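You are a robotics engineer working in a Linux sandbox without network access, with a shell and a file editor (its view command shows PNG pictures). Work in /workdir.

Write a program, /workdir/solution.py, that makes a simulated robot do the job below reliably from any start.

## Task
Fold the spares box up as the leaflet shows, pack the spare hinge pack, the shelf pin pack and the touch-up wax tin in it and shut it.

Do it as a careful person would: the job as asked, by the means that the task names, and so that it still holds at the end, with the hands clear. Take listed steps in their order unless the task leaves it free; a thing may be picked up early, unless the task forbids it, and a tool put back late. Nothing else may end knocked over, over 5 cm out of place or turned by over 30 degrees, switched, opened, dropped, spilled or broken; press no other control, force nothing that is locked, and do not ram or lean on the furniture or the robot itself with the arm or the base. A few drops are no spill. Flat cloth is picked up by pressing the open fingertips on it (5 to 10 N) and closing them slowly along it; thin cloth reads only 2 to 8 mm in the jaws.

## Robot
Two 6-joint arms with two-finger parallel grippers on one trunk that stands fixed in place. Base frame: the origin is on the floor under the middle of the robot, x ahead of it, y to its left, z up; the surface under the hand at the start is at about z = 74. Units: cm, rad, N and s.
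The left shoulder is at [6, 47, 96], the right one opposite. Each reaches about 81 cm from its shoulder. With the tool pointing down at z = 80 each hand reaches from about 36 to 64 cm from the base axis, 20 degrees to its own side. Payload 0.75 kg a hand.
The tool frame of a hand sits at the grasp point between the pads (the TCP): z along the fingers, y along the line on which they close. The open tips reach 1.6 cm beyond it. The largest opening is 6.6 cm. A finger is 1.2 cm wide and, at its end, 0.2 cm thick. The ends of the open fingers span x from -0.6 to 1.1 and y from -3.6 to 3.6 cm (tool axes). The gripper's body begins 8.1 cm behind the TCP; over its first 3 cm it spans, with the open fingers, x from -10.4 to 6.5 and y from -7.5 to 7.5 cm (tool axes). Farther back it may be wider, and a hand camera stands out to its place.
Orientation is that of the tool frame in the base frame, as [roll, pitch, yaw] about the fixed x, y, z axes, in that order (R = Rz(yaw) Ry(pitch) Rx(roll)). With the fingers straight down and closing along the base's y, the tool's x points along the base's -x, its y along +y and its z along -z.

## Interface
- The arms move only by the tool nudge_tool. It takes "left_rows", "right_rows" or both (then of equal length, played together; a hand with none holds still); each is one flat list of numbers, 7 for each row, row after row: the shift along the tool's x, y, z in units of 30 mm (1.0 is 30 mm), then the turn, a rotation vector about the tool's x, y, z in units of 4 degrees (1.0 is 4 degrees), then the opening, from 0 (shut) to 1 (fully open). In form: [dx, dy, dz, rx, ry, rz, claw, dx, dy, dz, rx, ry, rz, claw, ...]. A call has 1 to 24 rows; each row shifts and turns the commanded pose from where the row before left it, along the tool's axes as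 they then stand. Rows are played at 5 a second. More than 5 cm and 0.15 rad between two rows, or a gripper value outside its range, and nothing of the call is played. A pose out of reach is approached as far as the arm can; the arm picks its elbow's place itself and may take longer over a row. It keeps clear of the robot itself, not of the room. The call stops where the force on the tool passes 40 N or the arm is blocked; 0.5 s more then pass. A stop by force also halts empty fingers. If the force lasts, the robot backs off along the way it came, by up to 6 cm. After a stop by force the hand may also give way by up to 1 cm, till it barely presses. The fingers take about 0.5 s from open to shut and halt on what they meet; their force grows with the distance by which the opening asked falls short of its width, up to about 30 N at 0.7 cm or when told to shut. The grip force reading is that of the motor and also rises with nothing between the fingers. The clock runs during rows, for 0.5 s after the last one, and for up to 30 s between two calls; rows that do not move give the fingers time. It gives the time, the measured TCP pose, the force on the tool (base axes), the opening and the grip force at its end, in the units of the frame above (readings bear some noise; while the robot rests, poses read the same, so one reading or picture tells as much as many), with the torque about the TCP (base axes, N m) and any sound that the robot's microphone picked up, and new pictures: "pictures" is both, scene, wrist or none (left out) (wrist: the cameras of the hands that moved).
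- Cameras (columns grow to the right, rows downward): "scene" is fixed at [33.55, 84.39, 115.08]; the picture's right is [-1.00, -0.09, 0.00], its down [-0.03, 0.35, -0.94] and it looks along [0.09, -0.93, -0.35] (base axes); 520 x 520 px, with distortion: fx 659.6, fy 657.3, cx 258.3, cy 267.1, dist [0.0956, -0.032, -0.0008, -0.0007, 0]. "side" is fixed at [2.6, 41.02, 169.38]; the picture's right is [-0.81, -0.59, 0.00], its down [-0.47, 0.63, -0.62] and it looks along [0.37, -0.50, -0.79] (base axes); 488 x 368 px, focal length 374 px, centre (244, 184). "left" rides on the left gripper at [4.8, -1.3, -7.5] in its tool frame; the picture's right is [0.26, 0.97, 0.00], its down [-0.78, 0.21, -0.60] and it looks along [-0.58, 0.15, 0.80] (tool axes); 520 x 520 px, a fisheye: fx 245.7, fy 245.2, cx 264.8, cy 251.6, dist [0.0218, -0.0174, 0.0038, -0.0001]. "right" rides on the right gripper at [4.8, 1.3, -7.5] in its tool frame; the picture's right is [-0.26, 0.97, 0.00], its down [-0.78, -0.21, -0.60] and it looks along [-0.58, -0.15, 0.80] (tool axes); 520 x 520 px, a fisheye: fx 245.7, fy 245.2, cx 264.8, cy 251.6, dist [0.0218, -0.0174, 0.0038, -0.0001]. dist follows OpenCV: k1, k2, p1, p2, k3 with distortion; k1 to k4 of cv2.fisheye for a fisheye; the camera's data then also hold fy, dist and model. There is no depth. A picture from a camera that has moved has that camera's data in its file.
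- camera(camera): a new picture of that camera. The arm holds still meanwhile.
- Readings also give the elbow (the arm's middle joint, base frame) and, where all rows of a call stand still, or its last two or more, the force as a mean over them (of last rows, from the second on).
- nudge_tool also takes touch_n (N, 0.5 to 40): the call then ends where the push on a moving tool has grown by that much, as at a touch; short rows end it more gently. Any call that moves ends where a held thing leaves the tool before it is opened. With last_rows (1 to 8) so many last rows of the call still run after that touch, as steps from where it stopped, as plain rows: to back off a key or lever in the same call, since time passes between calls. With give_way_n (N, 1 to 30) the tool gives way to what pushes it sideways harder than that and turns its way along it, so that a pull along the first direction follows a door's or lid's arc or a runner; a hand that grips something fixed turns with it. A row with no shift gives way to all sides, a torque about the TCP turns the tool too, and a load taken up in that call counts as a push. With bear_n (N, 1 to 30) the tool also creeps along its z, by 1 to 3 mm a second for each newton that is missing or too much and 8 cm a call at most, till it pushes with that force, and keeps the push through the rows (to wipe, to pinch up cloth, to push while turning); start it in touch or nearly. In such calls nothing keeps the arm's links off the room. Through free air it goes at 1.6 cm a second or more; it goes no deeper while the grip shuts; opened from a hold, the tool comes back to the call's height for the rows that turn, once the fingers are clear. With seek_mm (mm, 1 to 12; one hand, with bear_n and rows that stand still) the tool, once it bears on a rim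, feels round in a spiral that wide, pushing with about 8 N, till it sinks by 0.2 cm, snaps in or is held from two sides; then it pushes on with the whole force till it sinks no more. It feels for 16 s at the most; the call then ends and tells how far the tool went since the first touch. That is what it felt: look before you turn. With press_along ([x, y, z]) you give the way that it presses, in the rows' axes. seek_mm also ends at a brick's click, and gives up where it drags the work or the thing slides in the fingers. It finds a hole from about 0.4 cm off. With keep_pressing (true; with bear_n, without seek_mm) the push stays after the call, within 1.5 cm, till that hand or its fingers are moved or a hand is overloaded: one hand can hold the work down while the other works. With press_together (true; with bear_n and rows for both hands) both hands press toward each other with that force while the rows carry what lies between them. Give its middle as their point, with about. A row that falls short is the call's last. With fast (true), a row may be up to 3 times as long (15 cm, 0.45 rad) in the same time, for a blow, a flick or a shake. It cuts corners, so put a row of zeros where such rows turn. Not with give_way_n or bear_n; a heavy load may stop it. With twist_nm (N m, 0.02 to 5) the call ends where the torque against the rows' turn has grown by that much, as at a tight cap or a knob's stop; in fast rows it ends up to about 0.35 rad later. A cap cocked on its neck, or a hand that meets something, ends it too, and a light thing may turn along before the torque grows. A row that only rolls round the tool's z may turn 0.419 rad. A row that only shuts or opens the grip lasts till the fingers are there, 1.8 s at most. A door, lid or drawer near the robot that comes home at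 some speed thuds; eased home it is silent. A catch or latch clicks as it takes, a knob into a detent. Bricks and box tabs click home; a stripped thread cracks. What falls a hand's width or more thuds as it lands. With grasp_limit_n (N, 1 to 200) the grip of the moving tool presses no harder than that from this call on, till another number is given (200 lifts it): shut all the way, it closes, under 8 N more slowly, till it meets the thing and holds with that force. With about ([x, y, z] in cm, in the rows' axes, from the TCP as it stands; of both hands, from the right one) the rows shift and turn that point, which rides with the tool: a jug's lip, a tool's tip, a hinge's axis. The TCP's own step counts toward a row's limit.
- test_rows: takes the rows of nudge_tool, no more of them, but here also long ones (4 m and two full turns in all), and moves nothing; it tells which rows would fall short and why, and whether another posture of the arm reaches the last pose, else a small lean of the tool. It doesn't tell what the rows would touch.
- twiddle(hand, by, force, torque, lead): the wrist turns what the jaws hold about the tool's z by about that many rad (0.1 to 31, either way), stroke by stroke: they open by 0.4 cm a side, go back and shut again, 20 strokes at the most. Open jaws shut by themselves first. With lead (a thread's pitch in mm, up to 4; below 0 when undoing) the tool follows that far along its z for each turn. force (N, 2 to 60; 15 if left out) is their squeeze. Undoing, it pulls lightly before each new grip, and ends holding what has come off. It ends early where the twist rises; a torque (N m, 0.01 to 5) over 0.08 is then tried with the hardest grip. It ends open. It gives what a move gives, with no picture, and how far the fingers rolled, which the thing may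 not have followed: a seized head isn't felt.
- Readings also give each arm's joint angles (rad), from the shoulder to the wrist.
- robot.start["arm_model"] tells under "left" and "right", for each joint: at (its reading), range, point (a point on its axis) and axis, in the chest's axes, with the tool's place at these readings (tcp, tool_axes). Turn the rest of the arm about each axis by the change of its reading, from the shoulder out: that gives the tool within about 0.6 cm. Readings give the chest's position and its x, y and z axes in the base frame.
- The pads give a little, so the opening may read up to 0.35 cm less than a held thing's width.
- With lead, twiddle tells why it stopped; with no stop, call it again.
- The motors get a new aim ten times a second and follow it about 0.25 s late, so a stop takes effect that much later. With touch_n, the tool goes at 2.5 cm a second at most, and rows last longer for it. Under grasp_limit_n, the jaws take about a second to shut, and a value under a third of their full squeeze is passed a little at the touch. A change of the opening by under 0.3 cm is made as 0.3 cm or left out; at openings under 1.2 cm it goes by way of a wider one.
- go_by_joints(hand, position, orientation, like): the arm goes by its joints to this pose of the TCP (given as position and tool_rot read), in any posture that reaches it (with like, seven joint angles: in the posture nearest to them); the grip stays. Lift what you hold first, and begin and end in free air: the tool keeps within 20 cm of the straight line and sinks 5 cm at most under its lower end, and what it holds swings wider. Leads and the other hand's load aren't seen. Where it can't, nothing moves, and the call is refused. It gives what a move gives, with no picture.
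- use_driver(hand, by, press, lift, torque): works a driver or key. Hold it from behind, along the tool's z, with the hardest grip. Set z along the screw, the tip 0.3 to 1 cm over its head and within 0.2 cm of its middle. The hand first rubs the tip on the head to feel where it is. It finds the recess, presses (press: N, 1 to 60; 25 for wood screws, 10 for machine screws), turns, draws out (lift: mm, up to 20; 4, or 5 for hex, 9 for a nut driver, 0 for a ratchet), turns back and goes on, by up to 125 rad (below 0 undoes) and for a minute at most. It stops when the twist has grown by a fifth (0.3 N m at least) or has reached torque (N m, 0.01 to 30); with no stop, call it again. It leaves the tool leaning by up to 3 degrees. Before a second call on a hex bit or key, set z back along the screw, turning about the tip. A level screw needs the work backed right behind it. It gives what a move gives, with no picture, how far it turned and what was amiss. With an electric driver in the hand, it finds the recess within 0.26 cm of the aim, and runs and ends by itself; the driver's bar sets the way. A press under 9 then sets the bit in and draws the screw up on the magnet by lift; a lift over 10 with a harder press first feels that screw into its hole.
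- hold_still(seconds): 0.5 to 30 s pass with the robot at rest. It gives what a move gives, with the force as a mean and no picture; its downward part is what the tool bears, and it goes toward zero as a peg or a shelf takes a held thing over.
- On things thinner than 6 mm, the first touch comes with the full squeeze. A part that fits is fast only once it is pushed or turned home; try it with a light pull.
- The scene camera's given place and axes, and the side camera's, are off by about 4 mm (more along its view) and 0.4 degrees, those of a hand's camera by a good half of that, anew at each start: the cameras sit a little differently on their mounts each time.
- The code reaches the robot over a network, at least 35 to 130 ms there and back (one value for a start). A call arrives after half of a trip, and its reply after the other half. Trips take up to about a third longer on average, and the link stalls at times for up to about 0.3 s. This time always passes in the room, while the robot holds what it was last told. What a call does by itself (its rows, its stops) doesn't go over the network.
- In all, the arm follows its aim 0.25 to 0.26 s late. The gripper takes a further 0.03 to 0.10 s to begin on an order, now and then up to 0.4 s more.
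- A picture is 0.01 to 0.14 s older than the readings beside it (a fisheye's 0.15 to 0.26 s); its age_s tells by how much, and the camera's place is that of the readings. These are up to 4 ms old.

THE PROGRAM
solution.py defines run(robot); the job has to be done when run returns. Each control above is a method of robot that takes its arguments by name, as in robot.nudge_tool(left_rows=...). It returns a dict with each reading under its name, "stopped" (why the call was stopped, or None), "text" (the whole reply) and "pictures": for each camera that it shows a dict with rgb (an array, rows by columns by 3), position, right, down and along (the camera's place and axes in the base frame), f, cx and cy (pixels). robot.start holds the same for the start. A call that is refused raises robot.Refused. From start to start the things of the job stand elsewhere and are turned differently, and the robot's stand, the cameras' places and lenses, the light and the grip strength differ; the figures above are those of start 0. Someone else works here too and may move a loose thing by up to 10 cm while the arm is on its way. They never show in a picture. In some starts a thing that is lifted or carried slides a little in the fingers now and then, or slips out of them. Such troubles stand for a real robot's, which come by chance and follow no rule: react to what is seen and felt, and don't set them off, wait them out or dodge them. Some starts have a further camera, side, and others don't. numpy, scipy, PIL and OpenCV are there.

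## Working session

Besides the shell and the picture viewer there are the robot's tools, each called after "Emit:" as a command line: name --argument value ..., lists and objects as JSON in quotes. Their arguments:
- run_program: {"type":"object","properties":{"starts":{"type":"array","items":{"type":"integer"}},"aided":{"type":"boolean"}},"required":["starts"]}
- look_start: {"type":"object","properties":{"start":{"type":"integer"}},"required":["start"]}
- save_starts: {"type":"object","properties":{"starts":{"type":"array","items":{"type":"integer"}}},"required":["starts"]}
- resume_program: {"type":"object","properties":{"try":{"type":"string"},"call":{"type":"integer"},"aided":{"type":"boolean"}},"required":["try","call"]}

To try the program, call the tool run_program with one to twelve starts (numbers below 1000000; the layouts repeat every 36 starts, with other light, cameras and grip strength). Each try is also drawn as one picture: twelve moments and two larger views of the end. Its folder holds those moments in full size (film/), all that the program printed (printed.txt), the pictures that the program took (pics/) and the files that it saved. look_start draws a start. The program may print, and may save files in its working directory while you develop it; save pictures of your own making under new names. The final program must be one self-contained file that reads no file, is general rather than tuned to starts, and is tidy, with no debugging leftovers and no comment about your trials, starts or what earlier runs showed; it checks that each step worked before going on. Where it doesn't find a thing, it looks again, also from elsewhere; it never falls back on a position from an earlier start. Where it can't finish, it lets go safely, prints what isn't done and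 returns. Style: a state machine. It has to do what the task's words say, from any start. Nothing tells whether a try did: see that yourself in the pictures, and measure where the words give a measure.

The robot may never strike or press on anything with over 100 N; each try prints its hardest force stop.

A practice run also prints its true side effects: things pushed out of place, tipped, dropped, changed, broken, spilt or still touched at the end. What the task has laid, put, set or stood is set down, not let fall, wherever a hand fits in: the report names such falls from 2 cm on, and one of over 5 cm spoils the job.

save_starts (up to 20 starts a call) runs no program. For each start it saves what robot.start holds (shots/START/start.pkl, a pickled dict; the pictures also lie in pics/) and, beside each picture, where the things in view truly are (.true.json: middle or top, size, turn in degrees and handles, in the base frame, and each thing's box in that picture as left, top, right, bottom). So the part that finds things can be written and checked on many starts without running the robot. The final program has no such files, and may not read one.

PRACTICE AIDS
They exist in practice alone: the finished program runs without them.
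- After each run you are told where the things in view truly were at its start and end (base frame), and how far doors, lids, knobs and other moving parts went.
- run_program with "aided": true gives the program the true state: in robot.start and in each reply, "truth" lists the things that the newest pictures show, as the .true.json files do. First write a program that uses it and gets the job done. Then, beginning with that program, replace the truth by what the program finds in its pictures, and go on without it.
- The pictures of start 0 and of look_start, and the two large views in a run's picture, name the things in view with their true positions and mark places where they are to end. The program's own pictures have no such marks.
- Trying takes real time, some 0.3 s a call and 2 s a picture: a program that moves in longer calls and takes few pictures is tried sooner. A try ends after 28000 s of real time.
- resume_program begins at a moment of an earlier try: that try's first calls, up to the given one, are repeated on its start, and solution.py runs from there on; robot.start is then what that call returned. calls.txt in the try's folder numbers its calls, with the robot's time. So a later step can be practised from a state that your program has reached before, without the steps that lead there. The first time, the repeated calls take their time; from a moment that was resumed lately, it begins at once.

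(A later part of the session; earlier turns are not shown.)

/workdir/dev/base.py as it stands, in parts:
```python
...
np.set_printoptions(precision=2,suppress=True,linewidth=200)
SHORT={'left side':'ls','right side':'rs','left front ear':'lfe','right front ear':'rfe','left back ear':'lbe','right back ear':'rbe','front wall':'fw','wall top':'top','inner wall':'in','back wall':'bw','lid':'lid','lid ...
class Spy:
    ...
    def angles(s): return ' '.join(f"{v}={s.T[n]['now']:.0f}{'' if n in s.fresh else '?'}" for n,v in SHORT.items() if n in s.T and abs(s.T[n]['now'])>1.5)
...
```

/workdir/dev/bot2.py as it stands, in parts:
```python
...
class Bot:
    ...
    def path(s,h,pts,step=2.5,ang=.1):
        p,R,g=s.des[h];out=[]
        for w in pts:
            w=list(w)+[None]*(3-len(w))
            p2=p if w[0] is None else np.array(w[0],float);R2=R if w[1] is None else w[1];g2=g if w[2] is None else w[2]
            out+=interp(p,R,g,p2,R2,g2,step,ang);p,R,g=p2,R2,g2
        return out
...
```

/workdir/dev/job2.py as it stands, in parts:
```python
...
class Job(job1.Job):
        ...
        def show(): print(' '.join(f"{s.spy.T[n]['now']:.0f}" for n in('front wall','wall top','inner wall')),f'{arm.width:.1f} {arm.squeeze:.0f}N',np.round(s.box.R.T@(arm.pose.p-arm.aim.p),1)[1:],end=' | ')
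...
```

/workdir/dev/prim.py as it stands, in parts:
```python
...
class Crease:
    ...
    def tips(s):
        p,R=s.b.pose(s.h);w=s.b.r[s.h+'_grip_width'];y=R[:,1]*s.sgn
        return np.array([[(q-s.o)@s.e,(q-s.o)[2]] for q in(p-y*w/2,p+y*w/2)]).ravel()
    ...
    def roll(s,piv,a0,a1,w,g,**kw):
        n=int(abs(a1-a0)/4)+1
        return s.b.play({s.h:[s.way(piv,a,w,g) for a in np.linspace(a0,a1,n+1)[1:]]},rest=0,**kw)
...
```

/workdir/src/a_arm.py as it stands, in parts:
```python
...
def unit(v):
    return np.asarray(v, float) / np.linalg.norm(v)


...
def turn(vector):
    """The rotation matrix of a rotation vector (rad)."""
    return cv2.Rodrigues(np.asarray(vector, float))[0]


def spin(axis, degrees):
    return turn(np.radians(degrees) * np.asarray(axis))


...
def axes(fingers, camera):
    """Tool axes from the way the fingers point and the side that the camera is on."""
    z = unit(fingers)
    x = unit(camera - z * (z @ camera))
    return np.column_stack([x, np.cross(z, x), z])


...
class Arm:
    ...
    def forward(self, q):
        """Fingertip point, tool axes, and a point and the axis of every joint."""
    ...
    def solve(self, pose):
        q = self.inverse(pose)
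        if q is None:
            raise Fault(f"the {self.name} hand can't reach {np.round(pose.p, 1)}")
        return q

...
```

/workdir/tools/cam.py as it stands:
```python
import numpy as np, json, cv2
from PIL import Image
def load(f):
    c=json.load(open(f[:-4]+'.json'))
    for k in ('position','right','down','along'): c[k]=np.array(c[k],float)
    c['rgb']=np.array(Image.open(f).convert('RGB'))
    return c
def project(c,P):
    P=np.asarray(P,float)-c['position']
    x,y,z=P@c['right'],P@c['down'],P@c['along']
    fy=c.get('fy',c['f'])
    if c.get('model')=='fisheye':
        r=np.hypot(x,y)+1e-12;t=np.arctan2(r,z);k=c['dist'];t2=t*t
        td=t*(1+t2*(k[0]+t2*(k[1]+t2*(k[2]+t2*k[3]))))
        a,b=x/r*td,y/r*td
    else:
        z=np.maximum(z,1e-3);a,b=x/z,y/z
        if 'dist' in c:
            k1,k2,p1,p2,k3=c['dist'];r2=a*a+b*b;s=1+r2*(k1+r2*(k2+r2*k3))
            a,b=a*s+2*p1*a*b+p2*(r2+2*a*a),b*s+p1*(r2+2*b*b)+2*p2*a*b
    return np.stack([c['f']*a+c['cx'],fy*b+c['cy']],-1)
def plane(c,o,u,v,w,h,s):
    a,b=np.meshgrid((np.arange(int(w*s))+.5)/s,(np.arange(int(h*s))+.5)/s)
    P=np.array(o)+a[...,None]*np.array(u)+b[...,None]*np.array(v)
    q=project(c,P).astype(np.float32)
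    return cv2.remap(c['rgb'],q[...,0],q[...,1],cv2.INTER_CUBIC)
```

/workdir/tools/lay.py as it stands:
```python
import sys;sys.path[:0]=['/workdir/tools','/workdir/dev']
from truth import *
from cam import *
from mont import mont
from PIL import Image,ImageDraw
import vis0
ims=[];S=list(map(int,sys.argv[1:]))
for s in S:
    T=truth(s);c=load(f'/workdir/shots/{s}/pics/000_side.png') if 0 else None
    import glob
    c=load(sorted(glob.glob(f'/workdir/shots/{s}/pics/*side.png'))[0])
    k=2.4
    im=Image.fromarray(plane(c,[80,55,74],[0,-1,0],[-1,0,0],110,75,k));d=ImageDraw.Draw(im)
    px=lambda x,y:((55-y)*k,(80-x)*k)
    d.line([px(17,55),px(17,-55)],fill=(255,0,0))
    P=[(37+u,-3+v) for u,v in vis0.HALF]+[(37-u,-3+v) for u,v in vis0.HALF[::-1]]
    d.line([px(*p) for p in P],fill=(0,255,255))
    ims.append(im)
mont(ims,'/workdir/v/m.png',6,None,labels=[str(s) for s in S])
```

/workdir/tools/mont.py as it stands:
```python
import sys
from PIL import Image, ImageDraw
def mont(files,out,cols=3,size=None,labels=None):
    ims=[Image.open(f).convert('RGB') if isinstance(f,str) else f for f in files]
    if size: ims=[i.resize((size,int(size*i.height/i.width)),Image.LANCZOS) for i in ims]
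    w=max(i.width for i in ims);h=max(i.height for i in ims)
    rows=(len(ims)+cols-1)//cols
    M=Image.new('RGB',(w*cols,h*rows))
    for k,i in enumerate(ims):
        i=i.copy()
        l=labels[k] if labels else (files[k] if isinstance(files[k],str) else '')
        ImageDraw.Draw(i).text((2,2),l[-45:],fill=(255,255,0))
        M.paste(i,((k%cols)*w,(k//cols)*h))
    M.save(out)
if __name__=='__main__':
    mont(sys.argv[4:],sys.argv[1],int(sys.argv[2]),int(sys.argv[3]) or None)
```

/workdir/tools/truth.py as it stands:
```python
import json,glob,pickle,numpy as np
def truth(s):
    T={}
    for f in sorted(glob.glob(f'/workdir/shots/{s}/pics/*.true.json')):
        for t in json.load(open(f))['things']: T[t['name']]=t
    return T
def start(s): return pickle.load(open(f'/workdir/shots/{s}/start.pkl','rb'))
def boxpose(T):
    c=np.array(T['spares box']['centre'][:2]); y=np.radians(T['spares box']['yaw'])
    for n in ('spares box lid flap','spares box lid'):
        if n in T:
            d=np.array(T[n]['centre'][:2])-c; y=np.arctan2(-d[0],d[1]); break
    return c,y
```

```bash
cd /workdir; cat > /tmp/t.py <<'E'
import sys;sys.path[:0]=['/workdir/tools']
from truth import *
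for s in range(36):
    T=truth(s);c,y=boxpose(T);st=start(s);L=T.get('box leaflet')
    f=lambda n:'%3.0f %3.0f %4.0f'%(*T[n]['centre'][:2],T[n]['yaw']) if n in T else '-'
    print(s,'%3.0f %3.0f %4.0f'%(*c,np.degrees(y)),'|',f('spare hinge pack'),'|',f('shelf pin pack'),'|',f('touch-up wax tin')[:7],'|',f('box leaflet') ,'' if T['spares box']['centre'][2]==74.1 else T['spares box']['centre'][2],[k for k in T if not any(w in k for w in('spares box','pack','tin','leaflet'))] or '')
print(L,st['chest position'],st['chest axes'])
print({tuple(np.round(T[n]['size'],1)) for s in range(36) for T in[truth(s)] for n in T if 'spares' not in n})
print({tuple(np.round(np.r_[start(s)['chest position'],np.ravel(start(s)['chest axes'])],2)) for s in range(36)})
E
python3 /tmp/t.py
```

```text
0  44 -24    4 |  54 -56 -104 |  34 -53 -107 |  52  32 | -  
1  33   1   14 |  37 -39   -2 |  39 -27   11 |  54  29 |  61  -2  -88  
2  32  -4   -6 |  53 -35   42 |  34 -33  161 |  40  37 | -  
3  50  -1    5 |  38 -30  -70 |  32 -17    3 |  32  45 | -  
4  35 -13   13 |  56 -26 -150 |  36 -41    8 |  41  42 | -  
5  47  -6    7 |  58 -40  174 |  34 -35   51 |  41  37 | -  
6  40  -3   16 |  52 -30   24 |  45 -40  -51 |  44  44 | -  
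7  35 -14  -22 |  57 -31  109 |  42 -40  160 |  48  38 | -  
8  46   2   -6 |  51 -41  150 |  30 -24  142 |  33  43 | -  
9  44  -9    7 |  33 -31   90 |  60 -35  -13 |  48  38 | -  
10  44 -11   19 |  67 -35 -145 |  40 -42   70 |  52  31 | -  
11  39 -21   32 |  33 -43  150 |  39 -53   82 |  29  24 | -  
12  36 -12    1 |  52 -31   58 |  35 -38  -33 |  53  35 | -  
13  43  -9   15 |  54 -34   38 |  30 -32  115 |  41  35 | -  
14  29 -15  -12 |  31 -45  -39 |  45 -35  -19 |  28  34 | -  
15  41 -16   25 |  54 -40  -63 |  30 -42   71 |  48  27 | -  
16  37 -14  -10 |  35 -40  116 |  53 -32  153 |  33  27 | -  
17  41  -4   -9 |  61 -34   -5 |  45 -40  -68 |  37  37 | -  
18  37  -9    9 |  50 -36 -118 |  30 -35  154 |  39  43 | -  
19  41 -17   -8 |  59 -48 -142 |  64 -34 -111 |  39  38 | -  
20  46  -1 -178 |  74 -43   28 |  33 -41   68 |  40  37 | -  
21  43 -15   -0 |  42 -50  -21 |  65 -25  -37 |  33  30 | -  
22  32   1    7 |  55 -32   63 |  37 -28   85 |  48  36 | -  
23  34 -10  -25 |  52 -37 -121 |  36 -37   76 |  38  32 | -  
24  36  -8   -4 |  59 -30 -140 |  39 -55    3 |  46  38 | -  
25  40 -10    2 |  57 -31 -109 |  33 -39 -139 |  40  36 | -  
26  41  -8   -6 |  66 -30  -57 |  45 -33  172 |  32  33 | -  
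27  41   0   -4 |  48 -33 -168 |  29 -29 -116 |  57  37 | -  
28  36  -9   -4 |  50 -45  134 |  30 -37 -112 |  58  34 | -  
29  38  -8   24 |  42 -38  -15 |  37 -48  -21 |  57  36 | -  
30  29 -13   13 |  56 -30  -98 |  34 -44   70 |  34  39 | -  
31  40 -14   22 |  42 -42  178 |  29 -44   62 |  45  26 | -  
32  35  -6   -2 |  48 -27  116 |  38 -36   -5 |  33  34 | -  
33  39 -19  -21 |  49 -56   52 |  34 -42  -19 |  37  23 | -  
34  39   8   25 |  36 -34   92 |  46 -21 -100 |  49  35 | -  
35  37  -7  -10 |  44 -41  -14 |  34 -40  -86 |  58  32 | -  
None [0.01, 0.01, 95.99] [[1.0, 0.0, 0.0], [0.0, 1.0, 0.0], [0.0, 0.0, 1.0]]
{(np.float64(4.8), np.float64(4.8), np.float64(2.4)), (np.float64(42.0), np.float64(19.3), np.float64(26.5)), (np.float64(6.0), np.float64(4.2), np.float64(2.2)), (np.float64(9.5), np.float64(5.0), np.float64(2.4))}
{(np.float64(-0.02), np.float64(0.0), np.float64(95.99), np.float64(1.0), np.float64(-0.0), np.float64(0.0), np.float64(0.0), np.float64(1.0), np.float64(0.0), np.float64(0.0), np.float64(0.0), np.float64(1.0)), (np.float64(-0.01), np.float64(0.01), np.float64(95.98), np.float64(1.0), np.float64(0.0), np.float64(0.0), np.float64(0.0), np.float64(1.0), np.float64(0.0), np.float64(0.0), np.float64(0.0), np.float64(1.0)), (np.float64(-0.01), np.float64(-0.0), np.float64(96.0), np.float64(1.0), np.float64(0.0), np.float64(0.0), np.float64(0.0), np.float64(1.0), np.float64(0.0), np.float64(0.0), np.float64(0.0), np.float64(1.0)), (np.float64(0.01), np.float64(0.0), np.float64(96.01), np.float64(1.0), np.float64(-0.0), np.float64(0.0), np.float64(0.0), np.float64(1.0), np.float64(0.0), np.float64(0.0), np.float64(0.0), np.float64(1.0)), (np.float64(0.01), np.float64(0.0), np.float64(96.0), np.float64(1.0), np.float64(-0.0), np.float64(0.0), np.float64(0.0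), np.float64(1.0), np.float64(0.0), np.float64(0.0), np.float64(0.0), np.float64(1.0)), (np.float64(-0.01), np.float64(-0.01), np.float64(96.0), np.float64(1.0), np.float64(-0.0), np.float64(0.0), np.float64(0.0), np.float64(1.0), np.float64(0.0), np.float64(0.0), np.float64(0.0), np.float64(1.0)), (np.float64(-0.0), np.float64(-0.02), np.float64(96.01), np.float64(1.0), np.float64(-0.0), np.float64(0.0), np.float64(0.0), np.float64(1.0), np.float64(0.0), np.float64(0.0), np.float64(0.0), np.float64(1.0)), (np.float64(0.0), np.float64(0.01), np.float64(96.01), np.float64(1.0), np.float64(-0.0), np.float64(0.0), np.float64(0.0), np.float64(1.0), np.float64(0.0), np.float64(0.0), np.float64(0.0), np.float64(1.0)), (np.float64(0.01), np.float64(0.01), np.float64(96.0), np.float64(1.0), np.float64(-0.0), np.float64(0.0), np.float64(0.0), np.float64(1.0), np.float64(0.0), np.float64(0.0), np.float64(0.0), np.float64(1.0)), (np.float64(0.01), np.float64(-0.01), np.float64(96.0), np.float64(1.0), np.float64(0.0), np.float64(0.0), np.float64(0.0), np.float64(1.0), np.float64(0.0), np.float64(0.0), np.float64(0.0), np.float64(1.0)), (np.float64(0.02), np.float64(-0.0), np.float64(96.01), np.float64(1.0), np.float64(-0.0), np.float64(0.0), np.float64(0.0), np.float64(1.0), np.float64(0.0), np.float64(0.0), np.float64(0.0), np.float64(1.0)), (np.float64(-0.01), np.float64(0.0), np.float64(96.01), np.float64(1.0), np.float64(0.0), np.float64(0.0), np.float64(0.0), np.float64(1.0), np.float64(0.0), np.float64(0.0), np.float64(0.0), np.float64(1.0)), (np.float64(-0.0), np.float64(0.0), np.float64(95.99), np.float64(1.0), np.float64(-0.0), np.float64(0.0), np.float64(0.0), np.float64(1.0), np.float64(0.0), np.float64(0.0), np.float64(0.0), np.float64(1.0)), (np.float64(0.0), np.float64(0.01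), np.float64(95.99), np.float64(1.0), np.float64(0.0), np.float64(0.0), np.float64(0.0), np.float64(1.0), np.float64(0.0), np.float64(0.0), np.float64(0.0), np.float64(1.0)), (np.float64(-0.01), np.float64(0.01), np.float64(95.99), np.float64(1.0), np.float64(-0.0), np.float64(0.0), np.float64(0.0), np.float64(1.0), np.float64(0.0), np.float64(0.0), np.float64(0.0), np.float64(1.0)), (np.float64(-0.02), np.float64(-0.01), np.float64(96.0), np.float64(1.0), np.float64(0.0), np.float64(0.0), np.float64(0.0), np.float64(1.0), np.float64(0.0), np.float64(0.0), np.float64(0.0), np.float64(1.0)), (np.float64(0.01), np.float64(-0.02), np.float64(96.01), np.float64(1.0), np.float64(0.0), np.float64(0.0), np.float64(0.0), np.float64(1.0), np.float64(0.0), np.float64(0.0), np.float64(0.0), np.float64(1.0)), (np.float64(-0.01), np.float64(-0.01), np.float64(96.01), np.float64(1.0), np.float64(0.0), np.float64(0.0), np.float64(0.0), np.float64(1.0), np.float64(0.0), np.float64(0.0), np.float64(0.0), np.float64(1.0)), (np.float64(-0.0), np.float64(0.0), np.float64(96.0), np.float64(1.0), np.float64(-0.0), np.float64(0.0), np.float64(0.0), np.float64(1.0), np.float64(0.0), np.float64(0.0), np.float64(0.0), np.float64(1.0)), (np.float64(-0.01), np.float64(-0.02), np.float64(96.0), np.float64(1.0), np.float64(-0.0), np.float64(0.0), np.float64(0.0), np.float64(1.0), np.float64(0.0), np.float64(0.0), np.float64(0.0), np.float64(1.0)), (np.float64(0.01), np.float64(-0.01), np.float64(96.01), np.float64(1.0), np.float64(-0.0), np.float64(0.0), np.float64(0.0), np.float64(1.0), np.float64(0.0), np.float64(0.0), np.float64(0.0), np.float64(1.0)), (np.float64(0.01), np.float64(0.01), np.float64(95.99), np.float64(1.0), np.float64(0.0), np.float64(0.0), np.float64(0.0), np.float64(1.0), np.float64(0.0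), np.float64(0.0), np.float64(0.0), np.float64(1.0)), (np.float64(-0.01), np.float64(0.01), np.float64(96.01), np.float64(1.0), np.float64(-0.0), np.float64(0.0), np.float64(0.0), np.float64(1.0), np.float64(0.0), np.float64(0.0), np.float64(0.0), np.float64(1.0)), (np.float64(-0.0), np.float64(0.0), np.float64(96.01), np.float64(1.0), np.float64(0.0), np.float64(0.0), np.float64(0.0), np.float64(1.0), np.float64(0.0), np.float64(0.0), np.float64(0.0), np.float64(1.0)), (np.float64(0.02), np.float64(0.0), np.float64(96.0), np.float64(1.0), np.float64(-0.0), np.float64(0.0), np.float64(0.0), np.float64(1.0), np.float64(0.0), np.float64(0.0), np.float64(0.0), np.float64(1.0)), (np.float64(-0.01), np.float64(0.01), np.float64(96.0), np.float64(1.0), np.float64(-0.0), np.float64(0.0), np.float64(0.0), np.float64(1.0), np.float64(0.0), np.float64(0.0), np.float64(0.0), np.float64(1.0)), (np.float64(0.0), np.float64(-0.01), np.float64(95.99), np.float64(1.0), np.float64(0.0), np.float64(0.0), np.float64(0.0), np.float64(1.0), np.float64(0.0), np.float64(0.0), np.float64(0.0), np.float64(1.0))}
```

```bash
cd /workdir; python3 tools/lay.py 14 34 1 22 31 33 3 8 11 20 21 0 30 2 23 7 15 16; python3 -c "
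from PIL import Image;print(Image.open('/workdir/v/m.png').size)"
```

```text
(1584, 540)
```

View /workdir/v/m.png

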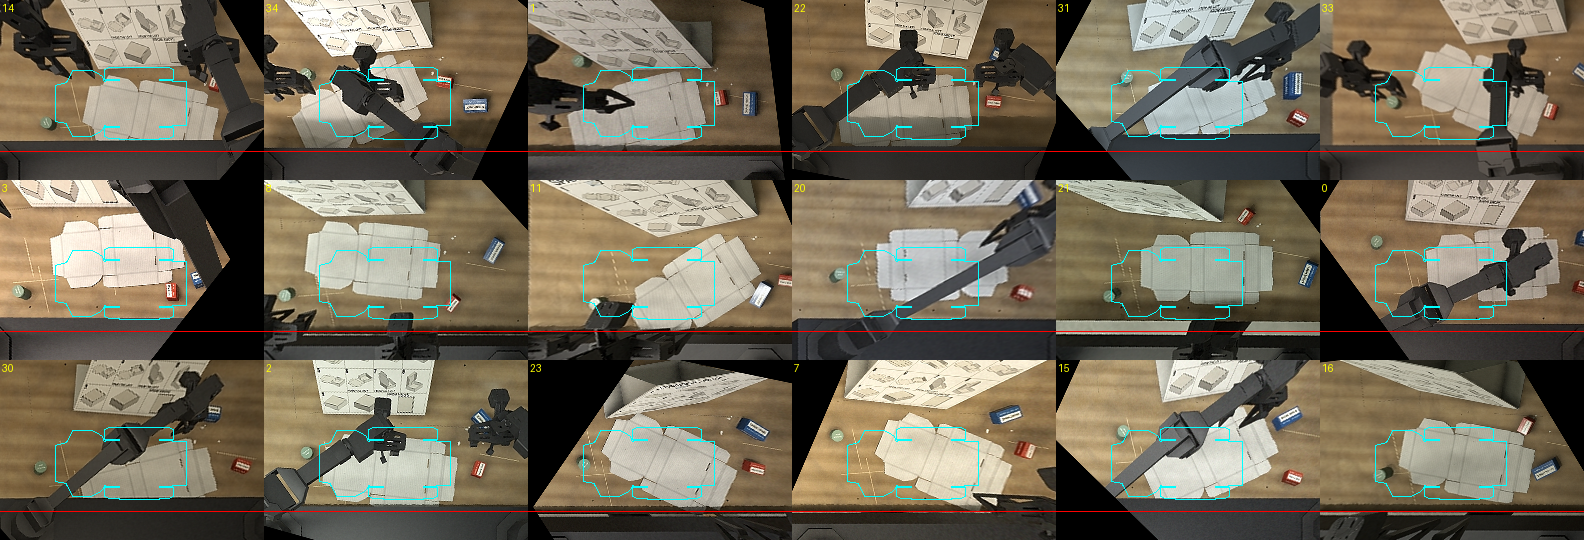

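```bash
cd /workdir; cat > src/b_box.py <<'E'


# ---------------------------------------------------------------------------------- the box

TABLE = 74.         # height of the table
CARD = .28          # thickness of the card


def mirrored(half):
    return half + [(-u, v) for u, v in reversed(half)]


def blank():
    """Each panel of the flat blank: its parent, a point on its crease, its way out, its outline.

    u runs across the blank, away from the robot, and v along it, towards the lid.
    """
    panels = {
        "base": (None, (0, 0), (0, 0), mirrored([(9.65, -8.65), (9.65, 8.65)])),
        "front wall": ("base", (0, -8.65), (0, -1), mirrored([(9.65, -8.65), (9.65, -13.98)])),
        "wall top": ("front wall", (0, -13.98), (0, -1), mirrored([(9.2, -13.98), (9.2, -14.65)])),
        "inner wall": ("wall top", (0, -14.65), (0, -1), mirrored(
            [(9.2, -14.65), (9.2, -19.6), (7.1, -19.6), (6.9, -19.9), (3.75, -19.9), (3.55, -19.6)])),
        "back wall": ("base", (0, 8.65), (0, 1), mirrored([(9.65, 8.65), (9.65, 13.95)])),
        "lid": ("back wall", (0, 13.95), (0, 1), mirrored([(9.2, 13.95), (9.2, 30.27)])),
        "flap": ("lid", (0, 30.27), (0, 1), mirrored([(8.65, 30.27), (7.5, 34.7)])),
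    }
    side = np.array([(9.65, -8.32), (14.98, -8.32), (14.98, 8.32), (9.65, 8.32)])
    ear = np.array([(9.95, 8.32), (14.8, 8.32), (14.8, 12.3), (13.85, 14.3), (9.95, 14.3)])
    wing = np.array([(9.2, 14.6), (10, 14.75), (11, 15.4), (12, 16.5), (13, 18.2), (13.7, 19.7),
                     (13.7, 27.75), (9.2, 29.7)])
    for way, u in (("near", -1), ("far", 1)):
        panels[way + " side"] = "base", (9.65 * u, 0), (u, 0), side * (u, 1)
        panels[way + " wing"] = "lid", (9.2 * u, 23.5), (u, 0), wing * (u, 1)
        for end, v in (("front", -1), ("back", 1)):
            panels[f"{way} {end} ear"] = way + " side", (9.65 * u, 8.32 * v), (0, v), ear * (u, v)
    return {name: Panel(parent, np.array([*crease, CARD / 2]), np.array([*out, 0.]),
                        np.array(outline, float))
            for name, (parent, crease, out, outline) in panels.items()}


Panel = namedtuple("Panel", "parent crease out outline")
PANELS = blank()
NAMES = list(PANELS)
CREASES = NAMES[1:]


def lineage(name):
    return [name] + lineage(PANELS[name].parent) if name else []


# MOVES[i, k]: whether panel k goes along when panel i is folded
MOVES = np.array([[folded in lineage(name) for name in NAMES] for folded in NAMES])


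class Shape:
    """Which panel lies where on the flat blank, and points along the panels' edges."""

    def __init__(self):
        self.labels = np.full((1201, 801), -1, np.int16)
        for k, panel in enumerate(PANELS.values()):
            corners = np.rint((panel.outline + (20, 22)) * 20).astype(np.int32)
            cv2.fillPoly(self.labels, [corners], k)
        rim = []
        for k, panel in enumerate(PANELS.values()):
            for a, b in zip(panel.outline, np.roll(panel.outline, -1, 0)):
                count = int(np.linalg.norm(b - a) / .55)
                out = unit([b[1] - a[1], a[0] - b[0]])
                out *= np.sign(out @ (a - panel.outline.mean(0)))
                rim += [(k, *(a + (b - a) * (i + .5) / count), *out) for i in range(count)]
        rim = np.array(rim)
        self.panel = rim[:, 0].astype(int)
        self.points = np.column_stack([rim[:, 1:3], np.full(len(rim), CARD / 2)])
        self.outs = np.column_stack([rim[:, 3:], np.zeros(len(rim))])
        self.cut = self.label(self.points + .15 * self.outs) < 0
        grid = np.array([(u, v, CARD) for u in np.arange(-14, 15, 2) for v in np.arange(-19, 35, 2)])
        self.faces = grid[self.label(grid) >= 0]

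    def label(self, points):
        column = np.clip(np.rint((points[..., 0] + 20) * 20), 0, 800).astype(int)
        row = np.clip(np.rint((points[..., 1] + 22) * 20), 0, 1200).astype(int)
        return self.labels[row, column]


SHAPE = Shape()


class Box:
    """The box at one moment: its place and the angles of its creases (degrees).

    `flip` is 1 with the lid to the robot's left and -1 with it to the right; as the blank is
    symmetric, its axes are then mirrored and every step works unchanged with the other hand.
    """

    def __init__(self, place, angles, flip):
        self.place, self.flip = np.array(place, float), flip
        self.angles = dict(zip(CREASES, angles))
        self.origin = np.array([place[0], place[1], TABLE])
        self.R = spin(Z, place[2]) * [1, flip, 1]
        frames = {}
        for name, panel in PANELS.items():
            R, p = frames.get(panel.parent, (np.eye(3), np.zeros(3)))
            fold = spin(np.cross(panel.out, Z), self.angles.get(name, 0))
            frames[name] = R @ fold, p + R @ (panel.crease - fold @ panel.crease)
        self.turns = np.array([self.R @ R for R, _ in frames.values()])
        self.shifts = np.array([self.origin + self.R @ p for _, p in frames.values()])

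    def __getitem__(self, name):
        return self.angles[name]

    def moved(self, place):
        return Box(place, self.angles.values(), self.flip)

    def at(self, u, v, z=0.):
        return self.origin + self.R @ [u, v, z]

    def way(self, u, v, z=0.):
        return self.R @ [u, v, z]

    def local(self, points):
        return (points - self.origin) @ self.R

    def hand(self, u, v, z, camera, lean=0., w=0.):
        """A hand with its fingers down, leaning away from its camera's side by `lean`."""
        side = self.way(*camera)
        return Pose(self.at(u, v, z), axes(side * sin(lean) - Z * cos(lean), side), w)

    def folded(self, points):
        """Where points of the flat blank now are."""
        panel = SHAPE.label(points)
        return np.einsum("nij,nj->ni", self.turns[panel], points) + self.shifts[panel]

    def rim(self):
        """Where the edge points now are, their ways out of their panels, and the panels' normals."""
        turns = self.turns[SHAPE.panel]
        return (np.einsum("nij,nj->ni", turns, SHAPE.points) + self.shifts[SHAPE.panel],
                np.einsum("nij,nj->ni", turns, SHAPE.outs), turns[:, :, 2])

    def hits(self, eye, points):
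        """For each panel and point, how far before the point the eye's ray meets that panel."""
        start = np.einsum("kji,kj->ki", self.turns, eye - self.shifts)
        rays = (points - eye) @ self.turns
        t = (CARD / 2 - start[:, 2:]) / (rays[..., 2] + 1e-9)
        met = SHAPE.label(start[:, None] + t[..., None] * rays) == np.arange(len(NAMES))[:, None]
        return np.where(met & (t > 0), (1 - t) * np.linalg.norm(points - eye, axis=1), -np.inf)


class Section:
    """A crease seen end on: x runs out of the box and z up, from the table under the crease."""

    def __init__(self, box, name, camera, along=0.):
        panel = PANELS[name]
        self.out, self.camera = box.way(*panel.out), box.way(*camera)
        self.origin = box.at(*panel.crease[:2]) + along * self.camera
        self.length = ((panel.outline - panel.crease[:2]) @ panel.out[:2]).max()

    def way(self, angle):
        return self.out * cos(angle) + Z * sin(angle)

    def at(self, x, z):
        return self.origin + self.out * x + Z * z

    def hand(self, p, roll, w=0., finger=0):
        """A hand rolled inwards about the crease, with the middle (0), the inner (-1) or the
        outer (1) fingertip at p."""
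        return Pose(p - finger * self.way(roll) * w / 2, axes(-self.way(roll + 90), self.camera), w)
E
cat > /tmp/ds.py <<'E'
import sys;sys.path[:0]=['/workdir/dev','/workdir/tools']
import glob,pickle,re,os,json
D=[]
for d in sorted(glob.glob('/workdir/runs/*')):
    if not os.path.exists(d+'/log.pkl'):continue
    try:L=pickle.load(open(d+'/log.pkl','rb'))
    except Exception as e:continue
    pics=sorted(p for p in glob.glob(d+'/pics/*.png') if not os.path.basename(p).startswith('000'))
    cams=[i for i,e in enumerate(L) if e['kind']=='camera' and 'T' in e]
    if not pics or len(cams)<len(pics):print(d[-11:],len(pics),len(cams));continue
    for p,i in zip(pics,cams[-len(pics):]):
        r=[e for e in L[:i] if e['kind']!='camera'][-1]['r']
        D.append(dict(f=p,i=i+1,r=r,T=L[i]['T'],state=L[i]['state']))
print(len(D));pickle.dump(D,open('/workdir/v/D.pkl','wb'))
import collections;print(collections.Counter(d['f'][14:25] for d in D));print(list(L[cams[-1]]['r']))
E
python3 /tmp/ds.py
```

```text
004_start25 44 0
005_start25 60 0
005_start32 60 0
005_start35 60 0
006_start25 12 0
007_start25 6 0
008_start25 1 0
009_start32 12 0
010_start32 16 0
011_start32 12 0
012_start32 4 0
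013_start32 3 0
014_start32 4 0
015_start32 3 0
016_start32 4 0
017_start32 3 0
018_start32 2 0
019_start32 2 0
020_start32 4 0
189
Counter({'021_start32': 27, '025_start35': 17, '047_start35': 17, '044_start35': 15, '022_start35': 11, '027_start35': 11, '024_start35': 10, '029_start35': 10, '045_start35': 8, '023_start35': 7, '028_start35': 7, '026_start35': 5, '052_start35': 4, '043_start35': 3, '046_start35': 3, '048_start35': 3, '049_start35': 3, '050_start35': 3, '030_start35': 2, '031_start35': 2, '032_start35': 2, '034_start35': 2, '036_start35': 2, '037_start35': 2, '039_start35': 2, '040_start35': 2, '041_start35': 2, '042_start35': 2, '051_start35': 2, '033_start35': 1, '035_start35': 1, '038_start35': 1})
['stopped', 'text', 'taken']
```

```bash
cd /workdir; cat > src/c_sight.py <<'E'


# ---------------------------------------------------------------------------------- seeing

def finger(w):
    """Corners of a finger at an opening, in tool axes from the point between the tips."""
    return np.array([(x, w / 2 + y, -up) for up, wide, thick in
                     ((0, .7, .2), (1.6, 1.4, 1), (3.6, 2.2, 1.8), (5.6, 2.9, 2.4), (7.4, 2.9, 2.4))
                     for x in (-wide, wide) for y in (0, thick)])


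class View:
    """A picture from a hand's fisheye."""

    def __init__(self, arm, picture, tones=None):
        self.arm, self.joints = arm, arm.angles
        self.focus = np.array([picture["f"], picture["fy"]])
        self.centre = np.array([picture["cx"], picture["cy"]])
        self.dist = np.array(picture["dist"], float)
        tip, tool = arm.forward(self.joints)[:2]
        self.seat = tool.T @ (picture["position"] - tip)
        self.mount = tool.T @ np.column_stack([picture[k] for k in ("right", "down", "along")])
        self.locate(arm.offset, np.zeros(6))
        rgb = cv2.GaussianBlur(picture["rgb"].astype(np.float32), (0, 0), .7)
        rows, columns = np.indices(rgb.shape[:2])
        hidden = (np.hypot(columns - self.centre[0], rows - self.centre[1]) > 290).astype(np.uint8)
        hidden[440:] = 1
        for side in (1, -1):
            corners = self.project(self.tip + (finger(arm.width) * (1, side, 1)) @ self.tool.T)
            cv2.fillConvexPoly(hidden, cv2.convexHull(corners.astype(np.int32)), 1)
        self.tones = tones or self.find_tones(rgb[hidden == 0])
        white, wood = self.tones
        self.colour = rgb / white
        least, most = self.colour.min(2), self.colour.max(2)
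        self.card = (least - wood * most) / (1 - wood)      # 1 on lit card, 0 on wood and cut edges
        black = cv2.morphologyEx((most < .24).astype(np.uint8), cv2.MORPH_OPEN, np.ones((7, 7)))
        self.blind = cv2.dilate(hidden | black, np.ones((7, 7)))

    @staticmethod
    def find_tones(pixels):
        """The colour of lit card, and the share of blue in the wood."""
        blue = pixels.min(1)
        white = np.median(pixels[blue > np.percentile(blue, 95)], axis=0)
        pixels = pixels / white
        pixels = pixels[pixels.max(1) > .3]
        shares = pixels.min(1) / pixels.max(1)
        return white, np.median(shares[shares < .78])

    def locate(self, offset, slip):
        """Sets the camera's place from the joints' offsets and its own slip on the hand."""
        self.tip, self.tool, self.pivots, self.hinges = self.arm.forward(self.joints + offset)
        self.eye = self.tip + self.tool @ (self.seat + slip[:3])
        self.R = self.tool @ turn(slip[3:]) @ self.mount

    def project(self, points):
        local = (points - self.eye) @ self.R
        radius = np.hypot(local[..., :1], local[..., 1:2]) + 1e-9
        angle = np.arctan2(radius, local[..., 2:])
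        bent = angle * np.polyval([*self.dist[::-1], 1], angle ** 2)
        return local[..., :2] / radius * bent * self.focus + self.centre

    def on_plane(self, pixels, height):
        """The points of a level plane that these pixels show."""
        flat = (pixels - self.centre) / self.focus
        bent = np.linalg.norm(flat, axis=-1, keepdims=True) + 1e-9
        angle = bent
        for _ in range(4):
            angle = bent / np.polyval([*self.dist[::-1], 1], angle ** 2)
        rays = np.concatenate([flat / bent * np.sin(angle), np.cos(angle)], -1) @ self.R.T
        return self.eye + rays * (height - self.eye[2]) / np.minimum(rays[..., 2:], -1e-3)

    @staticmethod
    def read(image, pixels, outside=0., order=1):
        return map_coordinates(image, [pixels[..., 1], pixels[..., 0]], order=order, cval=outside)

    def sees(self, pixels):
        return self.read(self.blind, pixels, 1, 0) == 0


Edges = namedtuple("Edges", "panel cut points pixels normals pull")


def visible_edges(view, box, among=slice(None)):
    """The edge points of the box at which this view should show card giving way to brown."""
    points, outs, normals = (part[among] for part in box.rim())
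    panel, cut = SHAPE.panel[among], SHAPE.cut[among]
    distance = np.linalg.norm(view.eye - points, axis=1, keepdims=True)
    toward = (view.eye - points) / distance
    facing = (normals * toward).sum(1, keepdims=True)
    across = np.cross(np.cross(outs, normals), toward)
    across /= np.linalg.norm(across, axis=1, keepdims=True)
    across *= np.sign((across * outs).sum(1, keepdims=True))
    face = np.sign(facing) * normals
    points = points + CARD / 2 * np.where(cut[:, None], face, across)
    band = -CARD * (face * across).sum(1) * view.focus[0] / distance[:, 0]     # its width in pixels
    own = np.arange(len(NAMES))[:, None] == panel
    inside = np.where(own, -np.inf, box.hits(view.eye, points - .2 * across)).max(0)
    beyond = np.where(own, -np.inf, box.hits(view.eye, points + .25 * across)).max(0)
    pixels = view.project(points)
    keep = (view.sees(pixels) & (inside < .2) & (beyond < .2) & (np.abs(facing[:, 0]) > .12)
            & (np.isinf(beyond) | cut & (band > 1.3)))
    points, pixels, across = points[keep], pixels[keep], across[keep]
    slopes = np.stack([view.project(points + .01 * way) - pixels for way in (X, Y, Z)], 2) * 100
    along = np.einsum("nij,nj->ni", slopes, np.cross(outs, normals)[keep])
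    ways = along[:, ::-1] * (1, -1) / np.linalg.norm(along, axis=1, keepdims=True)
    pull = np.einsum("ni,nij->nj", ways, slopes)
    sign = np.sign((pull * across).sum(1, keepdims=True))
    return Edges(panel[keep], cut[keep], points, pixels, ways * sign, pull * sign)


def match_edges(view, edges, reach):
    """How far out (pixels) the picture has each edge, and how clearly (0 to 1)."""
    steps = np.arange(-reach - 2, reach + 2.1, .5)
    pixels = edges.pixels[:, None] + steps[:, None] * edges.normals[:, None]
    values = view.read(view.card, pixels)
    inner, outer = np.maximum(values[:, :-6], values[:, 1:-5]), values[:, 5:-1]
    steps = steps[3:-3]
    clear = np.clip((inner - outer) / np.maximum(inner, .3) * 1.7, 0, 1) * (inner > .12)
    clear *= view.sees(pixels[:, 3:-3])
    drop = values[:, 1:-5] - values[:, 5:-1]
    peaks = (drop[:, 1:-1] >= drop[:, :-2]) & (drop[:, 1:-1] > drop[:, 2:])
    best = (peaks * (clear * np.exp(-.5 * (steps / reach) ** 2))[:, 1:-1]).argmax(1) + 1
    rows = np.arange(len(best))
    before, top, after = (drop[rows, best + k] for k in (-1, 0, 1))
    fine = .25 * (before - after) / np.minimum(before - 2 * top + after, -1e-6)
    return steps[best] + np.clip(fine, -.5, .5), clear[rows, best] * peaks[rows, best - 1]


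PLACE, ANGLES, JITTER = slice(24, 27), slice(27, 41), slice(41, 47)


class Tracker:
    """A Kalman filter on the arms' joint offsets, their cameras' seats and the box's state."""

    def __init__(self, arms):
        self.arms = list(arms)
        self.flip = 1
        self.mean = np.zeros(47)
        hand = [.025] * 6 + [.15] * 3 + [.004] * 3
        self.spread = np.diag(np.square(hand * 2 + [9, 9, 30] + [.2] * 14 + [0] * 6))

    @property
    def box(self):
        return Box(self.mean[PLACE], self.mean[ANGLES], self.flip)

    def hand(self, arm):
        first = 12 * self.arms.index(arm)
        return slice(first, first + 6), slice(first + 6, first + 12)

    def forget(self, where, doubt):
        index = np.arange(len(self.mean))[where]
        self.spread[index] = self.spread[:, index] = 0
        self.spread[index, index] = np.square(doubt)

    def expect(self, name, angle, doubt):
        """Notes that a crease has been worked, and about where it should have come to rest."""
        index = ANGLES.start + CREASES.index(name)
        self.mean[index] = angle
        self.forget([index], doubt)

    def doubt(self, name):
        index = ANGLES.start + CREASES.index(name)
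        return np.sqrt(self.spread[index, index])

    def adopt(self, mean, spread):
        self.mean, self.spread = mean, spread
        for arm in self.arms:
            arm.offset = mean[self.hand(arm)[0]].copy()

    def touch(self, arm, height):
        """Learns from the fingertips being at a known height."""
        tip, _, pivots, hinges = arm.forward(arm.angles + arm.offset)
        slope = np.zeros(len(self.mean))
        slope[self.hand(arm)[0]] = np.cross(hinges, tip - pivots)[:, 2]
        gain = self.spread @ slope / (slope @ self.spread @ slope + .04 ** 2)
        self.adopt(self.mean + gain * (height - tip[2]), self.spread - np.outer(gain, slope @ self.spread))

    def stage(self, view, state):
        """Puts the camera where this state has it, and gives the state's box."""
        joints, slip = self.hand(view.arm)
        view.locate(state[joints], state[slip] + state[JITTER])
        return Box(state[PLACE], state[ANGLES], self.flip)

    def slopes(self, view, box, edges):
        """How many pixels each edge point moves out for each unit of the state."""
        def about(pivots, hinges):
            return np.einsum("nj,nkj->nk", edges.pull, np.cross(hinges, edges.points[:, None] - pivots))

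        joints, slip = self.hand(view.arm)
        result = np.zeros((len(edges.points), len(self.mean)))
        result[:, joints] = -about(view.pivots, view.hinges)
        result[:, slip] = result[:, JITTER] = -np.hstack([edges.pull @ view.tool, about(view.eye, view.tool.T)])
        result[:, PLACE] = np.hstack([edges.pull[:, :2], np.radians(about(box.origin, Z))])
        pivots = np.einsum("kij,kj->ki", box.turns, [p.crease for p in PANELS.values()]) + box.shifts
        outs = np.einsum("kij,kj->ki", box.turns, [p.out for p in PANELS.values()])
        swings = about(pivots, np.cross(outs, box.turns[:, :, 2])) * MOVES[:, edges.panel].T
        result[:, ANGLES] = np.radians(swings[:, 1:])
        return result

    def refine(self, view, state, reaches, trusted):
        """Fits the state to the edges of the trusted panels."""
        prior = np.linalg.inv(self.spread)
        for reach in reaches:
            box = self.stage(view, state)
            edges = visible_edges(view, box, trusted[SHAPE.panel])
            found, clear = match_edges(view, edges, reach)
            slopes, step = self.slopes(view, box, edges), np.zeros(len(state))
            for scale in np.maximum(reach / np.arange(1.5, 5), .9):
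                miss = (found - slopes @ step) / scale
                weights = clear ** 2 * np.where(edges.cut, .3, .1) / (scale * (1 + miss ** 2)) ** 2
                sureness = prior + slopes.T @ (weights[:, None] * slopes)
                step = np.linalg.solve(sureness, slopes.T @ (weights * found) - prior @ (state - self.mean))
            state = state + step
        return state, np.linalg.inv(sureness)

    def agreement(self, view, state, among=slice(None), reach=2.):
        """For each edge that should be seen: its panel, and how well the picture bears it out."""
        edges = visible_edges(view, self.stage(view, state), among)
        found, clear = match_edges(view, edges, reach)
        return edges.panel, clear * np.exp(-.5 * (found / reach) ** 2)

    def scan(self, view, state, name, trusted):
        """Tries one crease at all its likely angles."""
        index, doubt = ANGLES.start + CREASES.index(name), self.doubt(name)
        angles = self.mean[index] + np.arange(-2.5 * doubt, 2.5 * doubt, 1.2 if name == "lid" else 2.5)
        scores = []
        for angle in angles:
            state[index] = angle
            fit = self.agreement(view, state, trusted[SHAPE.panel], 2.5)[1]
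            scores.append((fit - .35).sum() - ((angle - self.mean[index]) / doubt) ** 2)
        state[index] = angles[np.argmax(scores)]

    def search(self, view, state, reach, twist):
        """The place within `reach` cm and `twist` degrees at which the box's outline fits best."""
        box = self.stage(view, state)
        points, outs, _ = box.rim()
        around = (points + 1.6 * outs)[SHAPE.cut][::3]
        around = around[np.isinf(box.hits(view.eye, around).max(0))]
        points = np.vstack([box.folded(SHAPE.faces[::3]), around]) - box.origin
        signs = np.where(np.arange(len(points)) < len(points) - len(around), 1, -1.5)
        image = cv2.GaussianBlur((np.clip(view.card * 5 - 1.5, -1, 1)) * (1 - view.blind), (0, 0), 2)
        steps = np.arange(-reach, reach + .1, 1.)
        places = box.origin + np.array([(x, y, 0) for x in steps for y in steps])
        best = -np.inf, None
        for yaw in np.arange(-twist, twist + .1, 4.):
            pixels = view.project(places[:, None] + points @ spin(Z, yaw).T)
            scores = view.read(image, pixels, order=0) @ signs
            if scores.max() > best[0]:
                best = scores.max(), [*places[scores.argmax(), :2], box.place[2] + yaw]
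        return best

    def fit(self, view, state, reaches):
        trusted = np.array([all(k == "base" or self.doubt(k) < 6 for k in lineage(name)) for name in NAMES])
        state, spread = self.refine(view, state, reaches, trusted)
        for k, name in enumerate(NAMES):
            if not trusted[k]:
                trusted[k] = True
                if self.doubt(name) >= 6:
                    self.scan(view, state, name, trusted)
                    state, spread = self.refine(view, state, (3,), trusted)
        state, spread = self.refine(view, state, (4, 3, 2.5), trusted)
        panels, fits = self.agreement(view, state)
        return fits.sum() / (len(fits) + 8), state, spread, panels, fits

    def see(self, view):
        """Takes in a picture. Gives the panels that it shows clearly, none if the box isn't found."""
        self.mean[JITTER] = 0
        self.forget(JITTER, [.04] * 3 + [.0015] * 3)
        result = self.fit(view, self.mean.copy(), (14, 9, 6, 4))
        for reach, twist in ((4, 12), (13, 40)):
            if result[0] < .62:
                state = self.mean.copy()
                state[PLACE] = self.search(view, state, reach, twist)[1]
                result = max(result, self.fit(view, state, (20, 14, 9, 6, 4)), key=lambda r: r[0])
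        self.quality, state, spread, panels, fits = result
        if self.quality < .45:
            return set()
        self.adopt(state, spread)
        self.stage(view, state)
        return {name for k, name in enumerate(NAMES)
                if fits[panels == k].sum() > max(3, .5 * (panels == k).sum())}
E
cat > dev/show.py <<'E'
from base import *
from PIL import Image,ImageDraw
def overlay(view,box,rgb,k=1.5,feat=False):
    im=np.array(rgb) if not feat else np.dstack([np.clip(view.card*200,0,255).astype(np.uint8)]*3)
    im[view.blind>0]=im[view.blind>0]//2+np.array([0,0,60],np.uint8)
    im=Image.fromarray(im).resize((int(520*k),)*2,Image.LANCZOS);d=ImageDraw.Draw(im)
    e=visible_edges(view,box);f,c=match_edges(view,e,2.)
    for p,a,b in zip(e.pixels,f,c):
        x,y=(p+.5)*k-.5;d.ellipse([x-1,y-1,x+1,y+1],fill=(0,255,0) if b>.5 and abs(a)<1.5 else (255,0,0))
    return im.crop((0,0,int(520*k),int(440*k)))
TRUE={n:n.replace('near','left').replace('far','right').replace('wing','lid wing').replace('flap','lid flap') for n in CREASES}
E
cat > /tmp/ev.py <<'E'
import sys,time;sys.path[:0]=['/workdir/dev','/workdir/tools']
from show import *
from cam import load
from mont import mont
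import truth
D=[d for d in pickle.load(open('/workdir/v/D.pkl','rb')) if 'start35' in d['f']]
st=truth.start(35);arms={n:Arm(n,st) for n in('left','right')};T=Tracker(arms.values());tones={};show=list(map(int,sys.argv[2:]));ims=[];rng=np.random.default_rng(0)
last=np.zeros(14);E=[]
for k,d in enumerate(D[:int(sys.argv[1])]):
    pic=load(d['f']);arm=arms['left' if 'left' in d['f'] else 'right'];arm.read(d['r'])
    v=View(arm,pic,tones.get(arm.name));tones[arm.name]=v.tones
    tr=np.array([d['T'].get(TRUE[n],{'now':0})['now'] for n in CREASES]);b=d['T']['spares box'];pl=np.array([*b['centre'][:2],b['yaw']])
    for n,a,l in zip(CREASES,tr,last):
        if abs(a-l)>3 or T.doubt(n)>=6:T.expect(n,a+rng.normal()*10,15)
        else:i=27+CREASES.index(n);T.spread[i,i]+=.5**2
    last=tr
    if k==0 or np.abs(pl-lp).max()>.05 or k>8:T.mean[PLACE]=pl+rng.normal(size=3)*[.5,.5,1.5];T.forget(PLACE,[4,4,12])
    lp=pl;t=time.time();seen=T.see(v);t=time.time()-t
    e=T.mean[ANGLES]-tr
    print(k,d['f'][14:17],arm.name[0],'%.2f %.1fs'%(T.quality,t),np.round(T.mean[PLACE]-pl,1),*[f"{''.join(w[0] for w in n.split())}:{tr[i]:.0f}{e[i]:+.0f}{'' if n in seen else '?'}" for i,n in enumerate(CREASES) if abs(e[i])>3 and n in seen])
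    if k in show:ims.append(overlay(v,T.box,pic['rgb'],1))
print(T.mean[:24].reshape(2,12)*([1000]*6+[1]*3+[1000]*3))
if ims:mont(ims,'/workdir/v/m.png',3,None,labels=list(map(str,show)))
E
python3 /tmp/ev.py 14 0 2 5 9 12 13
```

```text
0 022 r 0.91 0.1s [0.3 0.6 3. ]
1 022 r 0.90 0.1s [0.4 0.7 1.7]
2 022 r 0.92 0.1s [0.5 0.8 1.3]
3 022 r 0.92 0.1s [0.3 0.7 0.7]
4 022 l 0.89 0.1s [0.7 0.2 0.3]
5 022 l 0.84 0.1s [ 0.8  0.2 -0. ]
6 022 l 0.88 0.1s [ 0.9  0.1 -0.1]
7 022 l 0.85 0.0s [ 1.   0.1 -0.2]
8 022 r 0.94 0.1s [ 1.   0.2 -0.1]
9 022 r 0.94 0.1s [0.9 0.2 0.6]
10 022 r 0.88 0.1s [0.9 0.1 0.6]
11 023 r 0.90 0.1s [0.9 0.1 0.6]
12 023 r 0.90 0.2s [ 0.9  0.1 -0.2]
13 023 r 0.89 0.1s [0.8 0.1 0.4]
[[  4.71  -0.31   2.82 -28.01 -51.3   63.28  -0.07   0.05   0.11  -0.78  -2.85   1.52]
 [-15.9   -0.67  -0.65  48.45 -41.79  46.18  -0.09   0.08  -0.02  -0.67  -0.67   0.84]]
```

View /workdir/v/m.png

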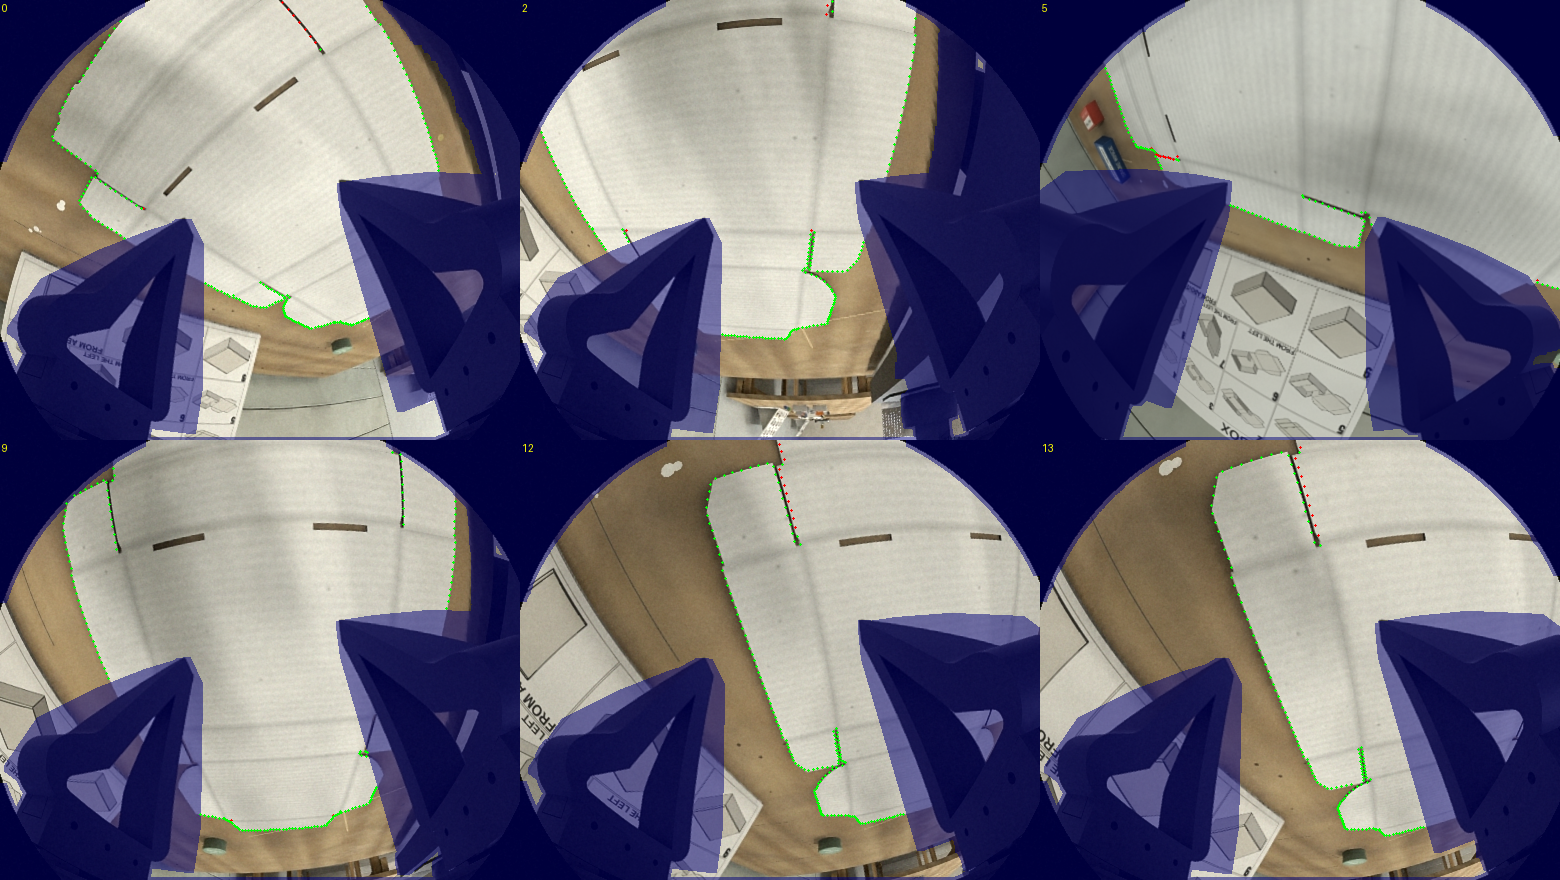

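```bash
cd /workdir; grep -hE "^(left|right) (\[|dz)" runs/0{05,06,09,10,21,22,26}*/printed.txt | cut -c1-110 | head -24
```

```text
right [  9.13  11.41 -22.43 -51.94  47.59  29.  ] 0.056935939208949966 3
left [ -1.01  -2.21   8.74   1.72 -21.52  -6.21] 0.06341581749773093 3
right [  2.65  -6.85  20.57  29.68 -53.39  66.36] 0.07992096723934916 3
left [ 11.22 -15.23  19.61  -6.81 -33.43  35.53] 0.05447310273482186 3
right [  1.34  -6.83  18.36  32.59 -49.86  62.83] 0.06181404111408888 4
left [-10.35 -15.24  20.7    5.55 -34.93 -31.88] 0.05833401585351559 4
right [ -1.96 -23.26  34.6   48.97 -58.5   60.84] 0.07254082329275581 4
left [-12.97 -14.03  28.15 -25.73 -71.61  50.93] 0.06716106938836733 4
```

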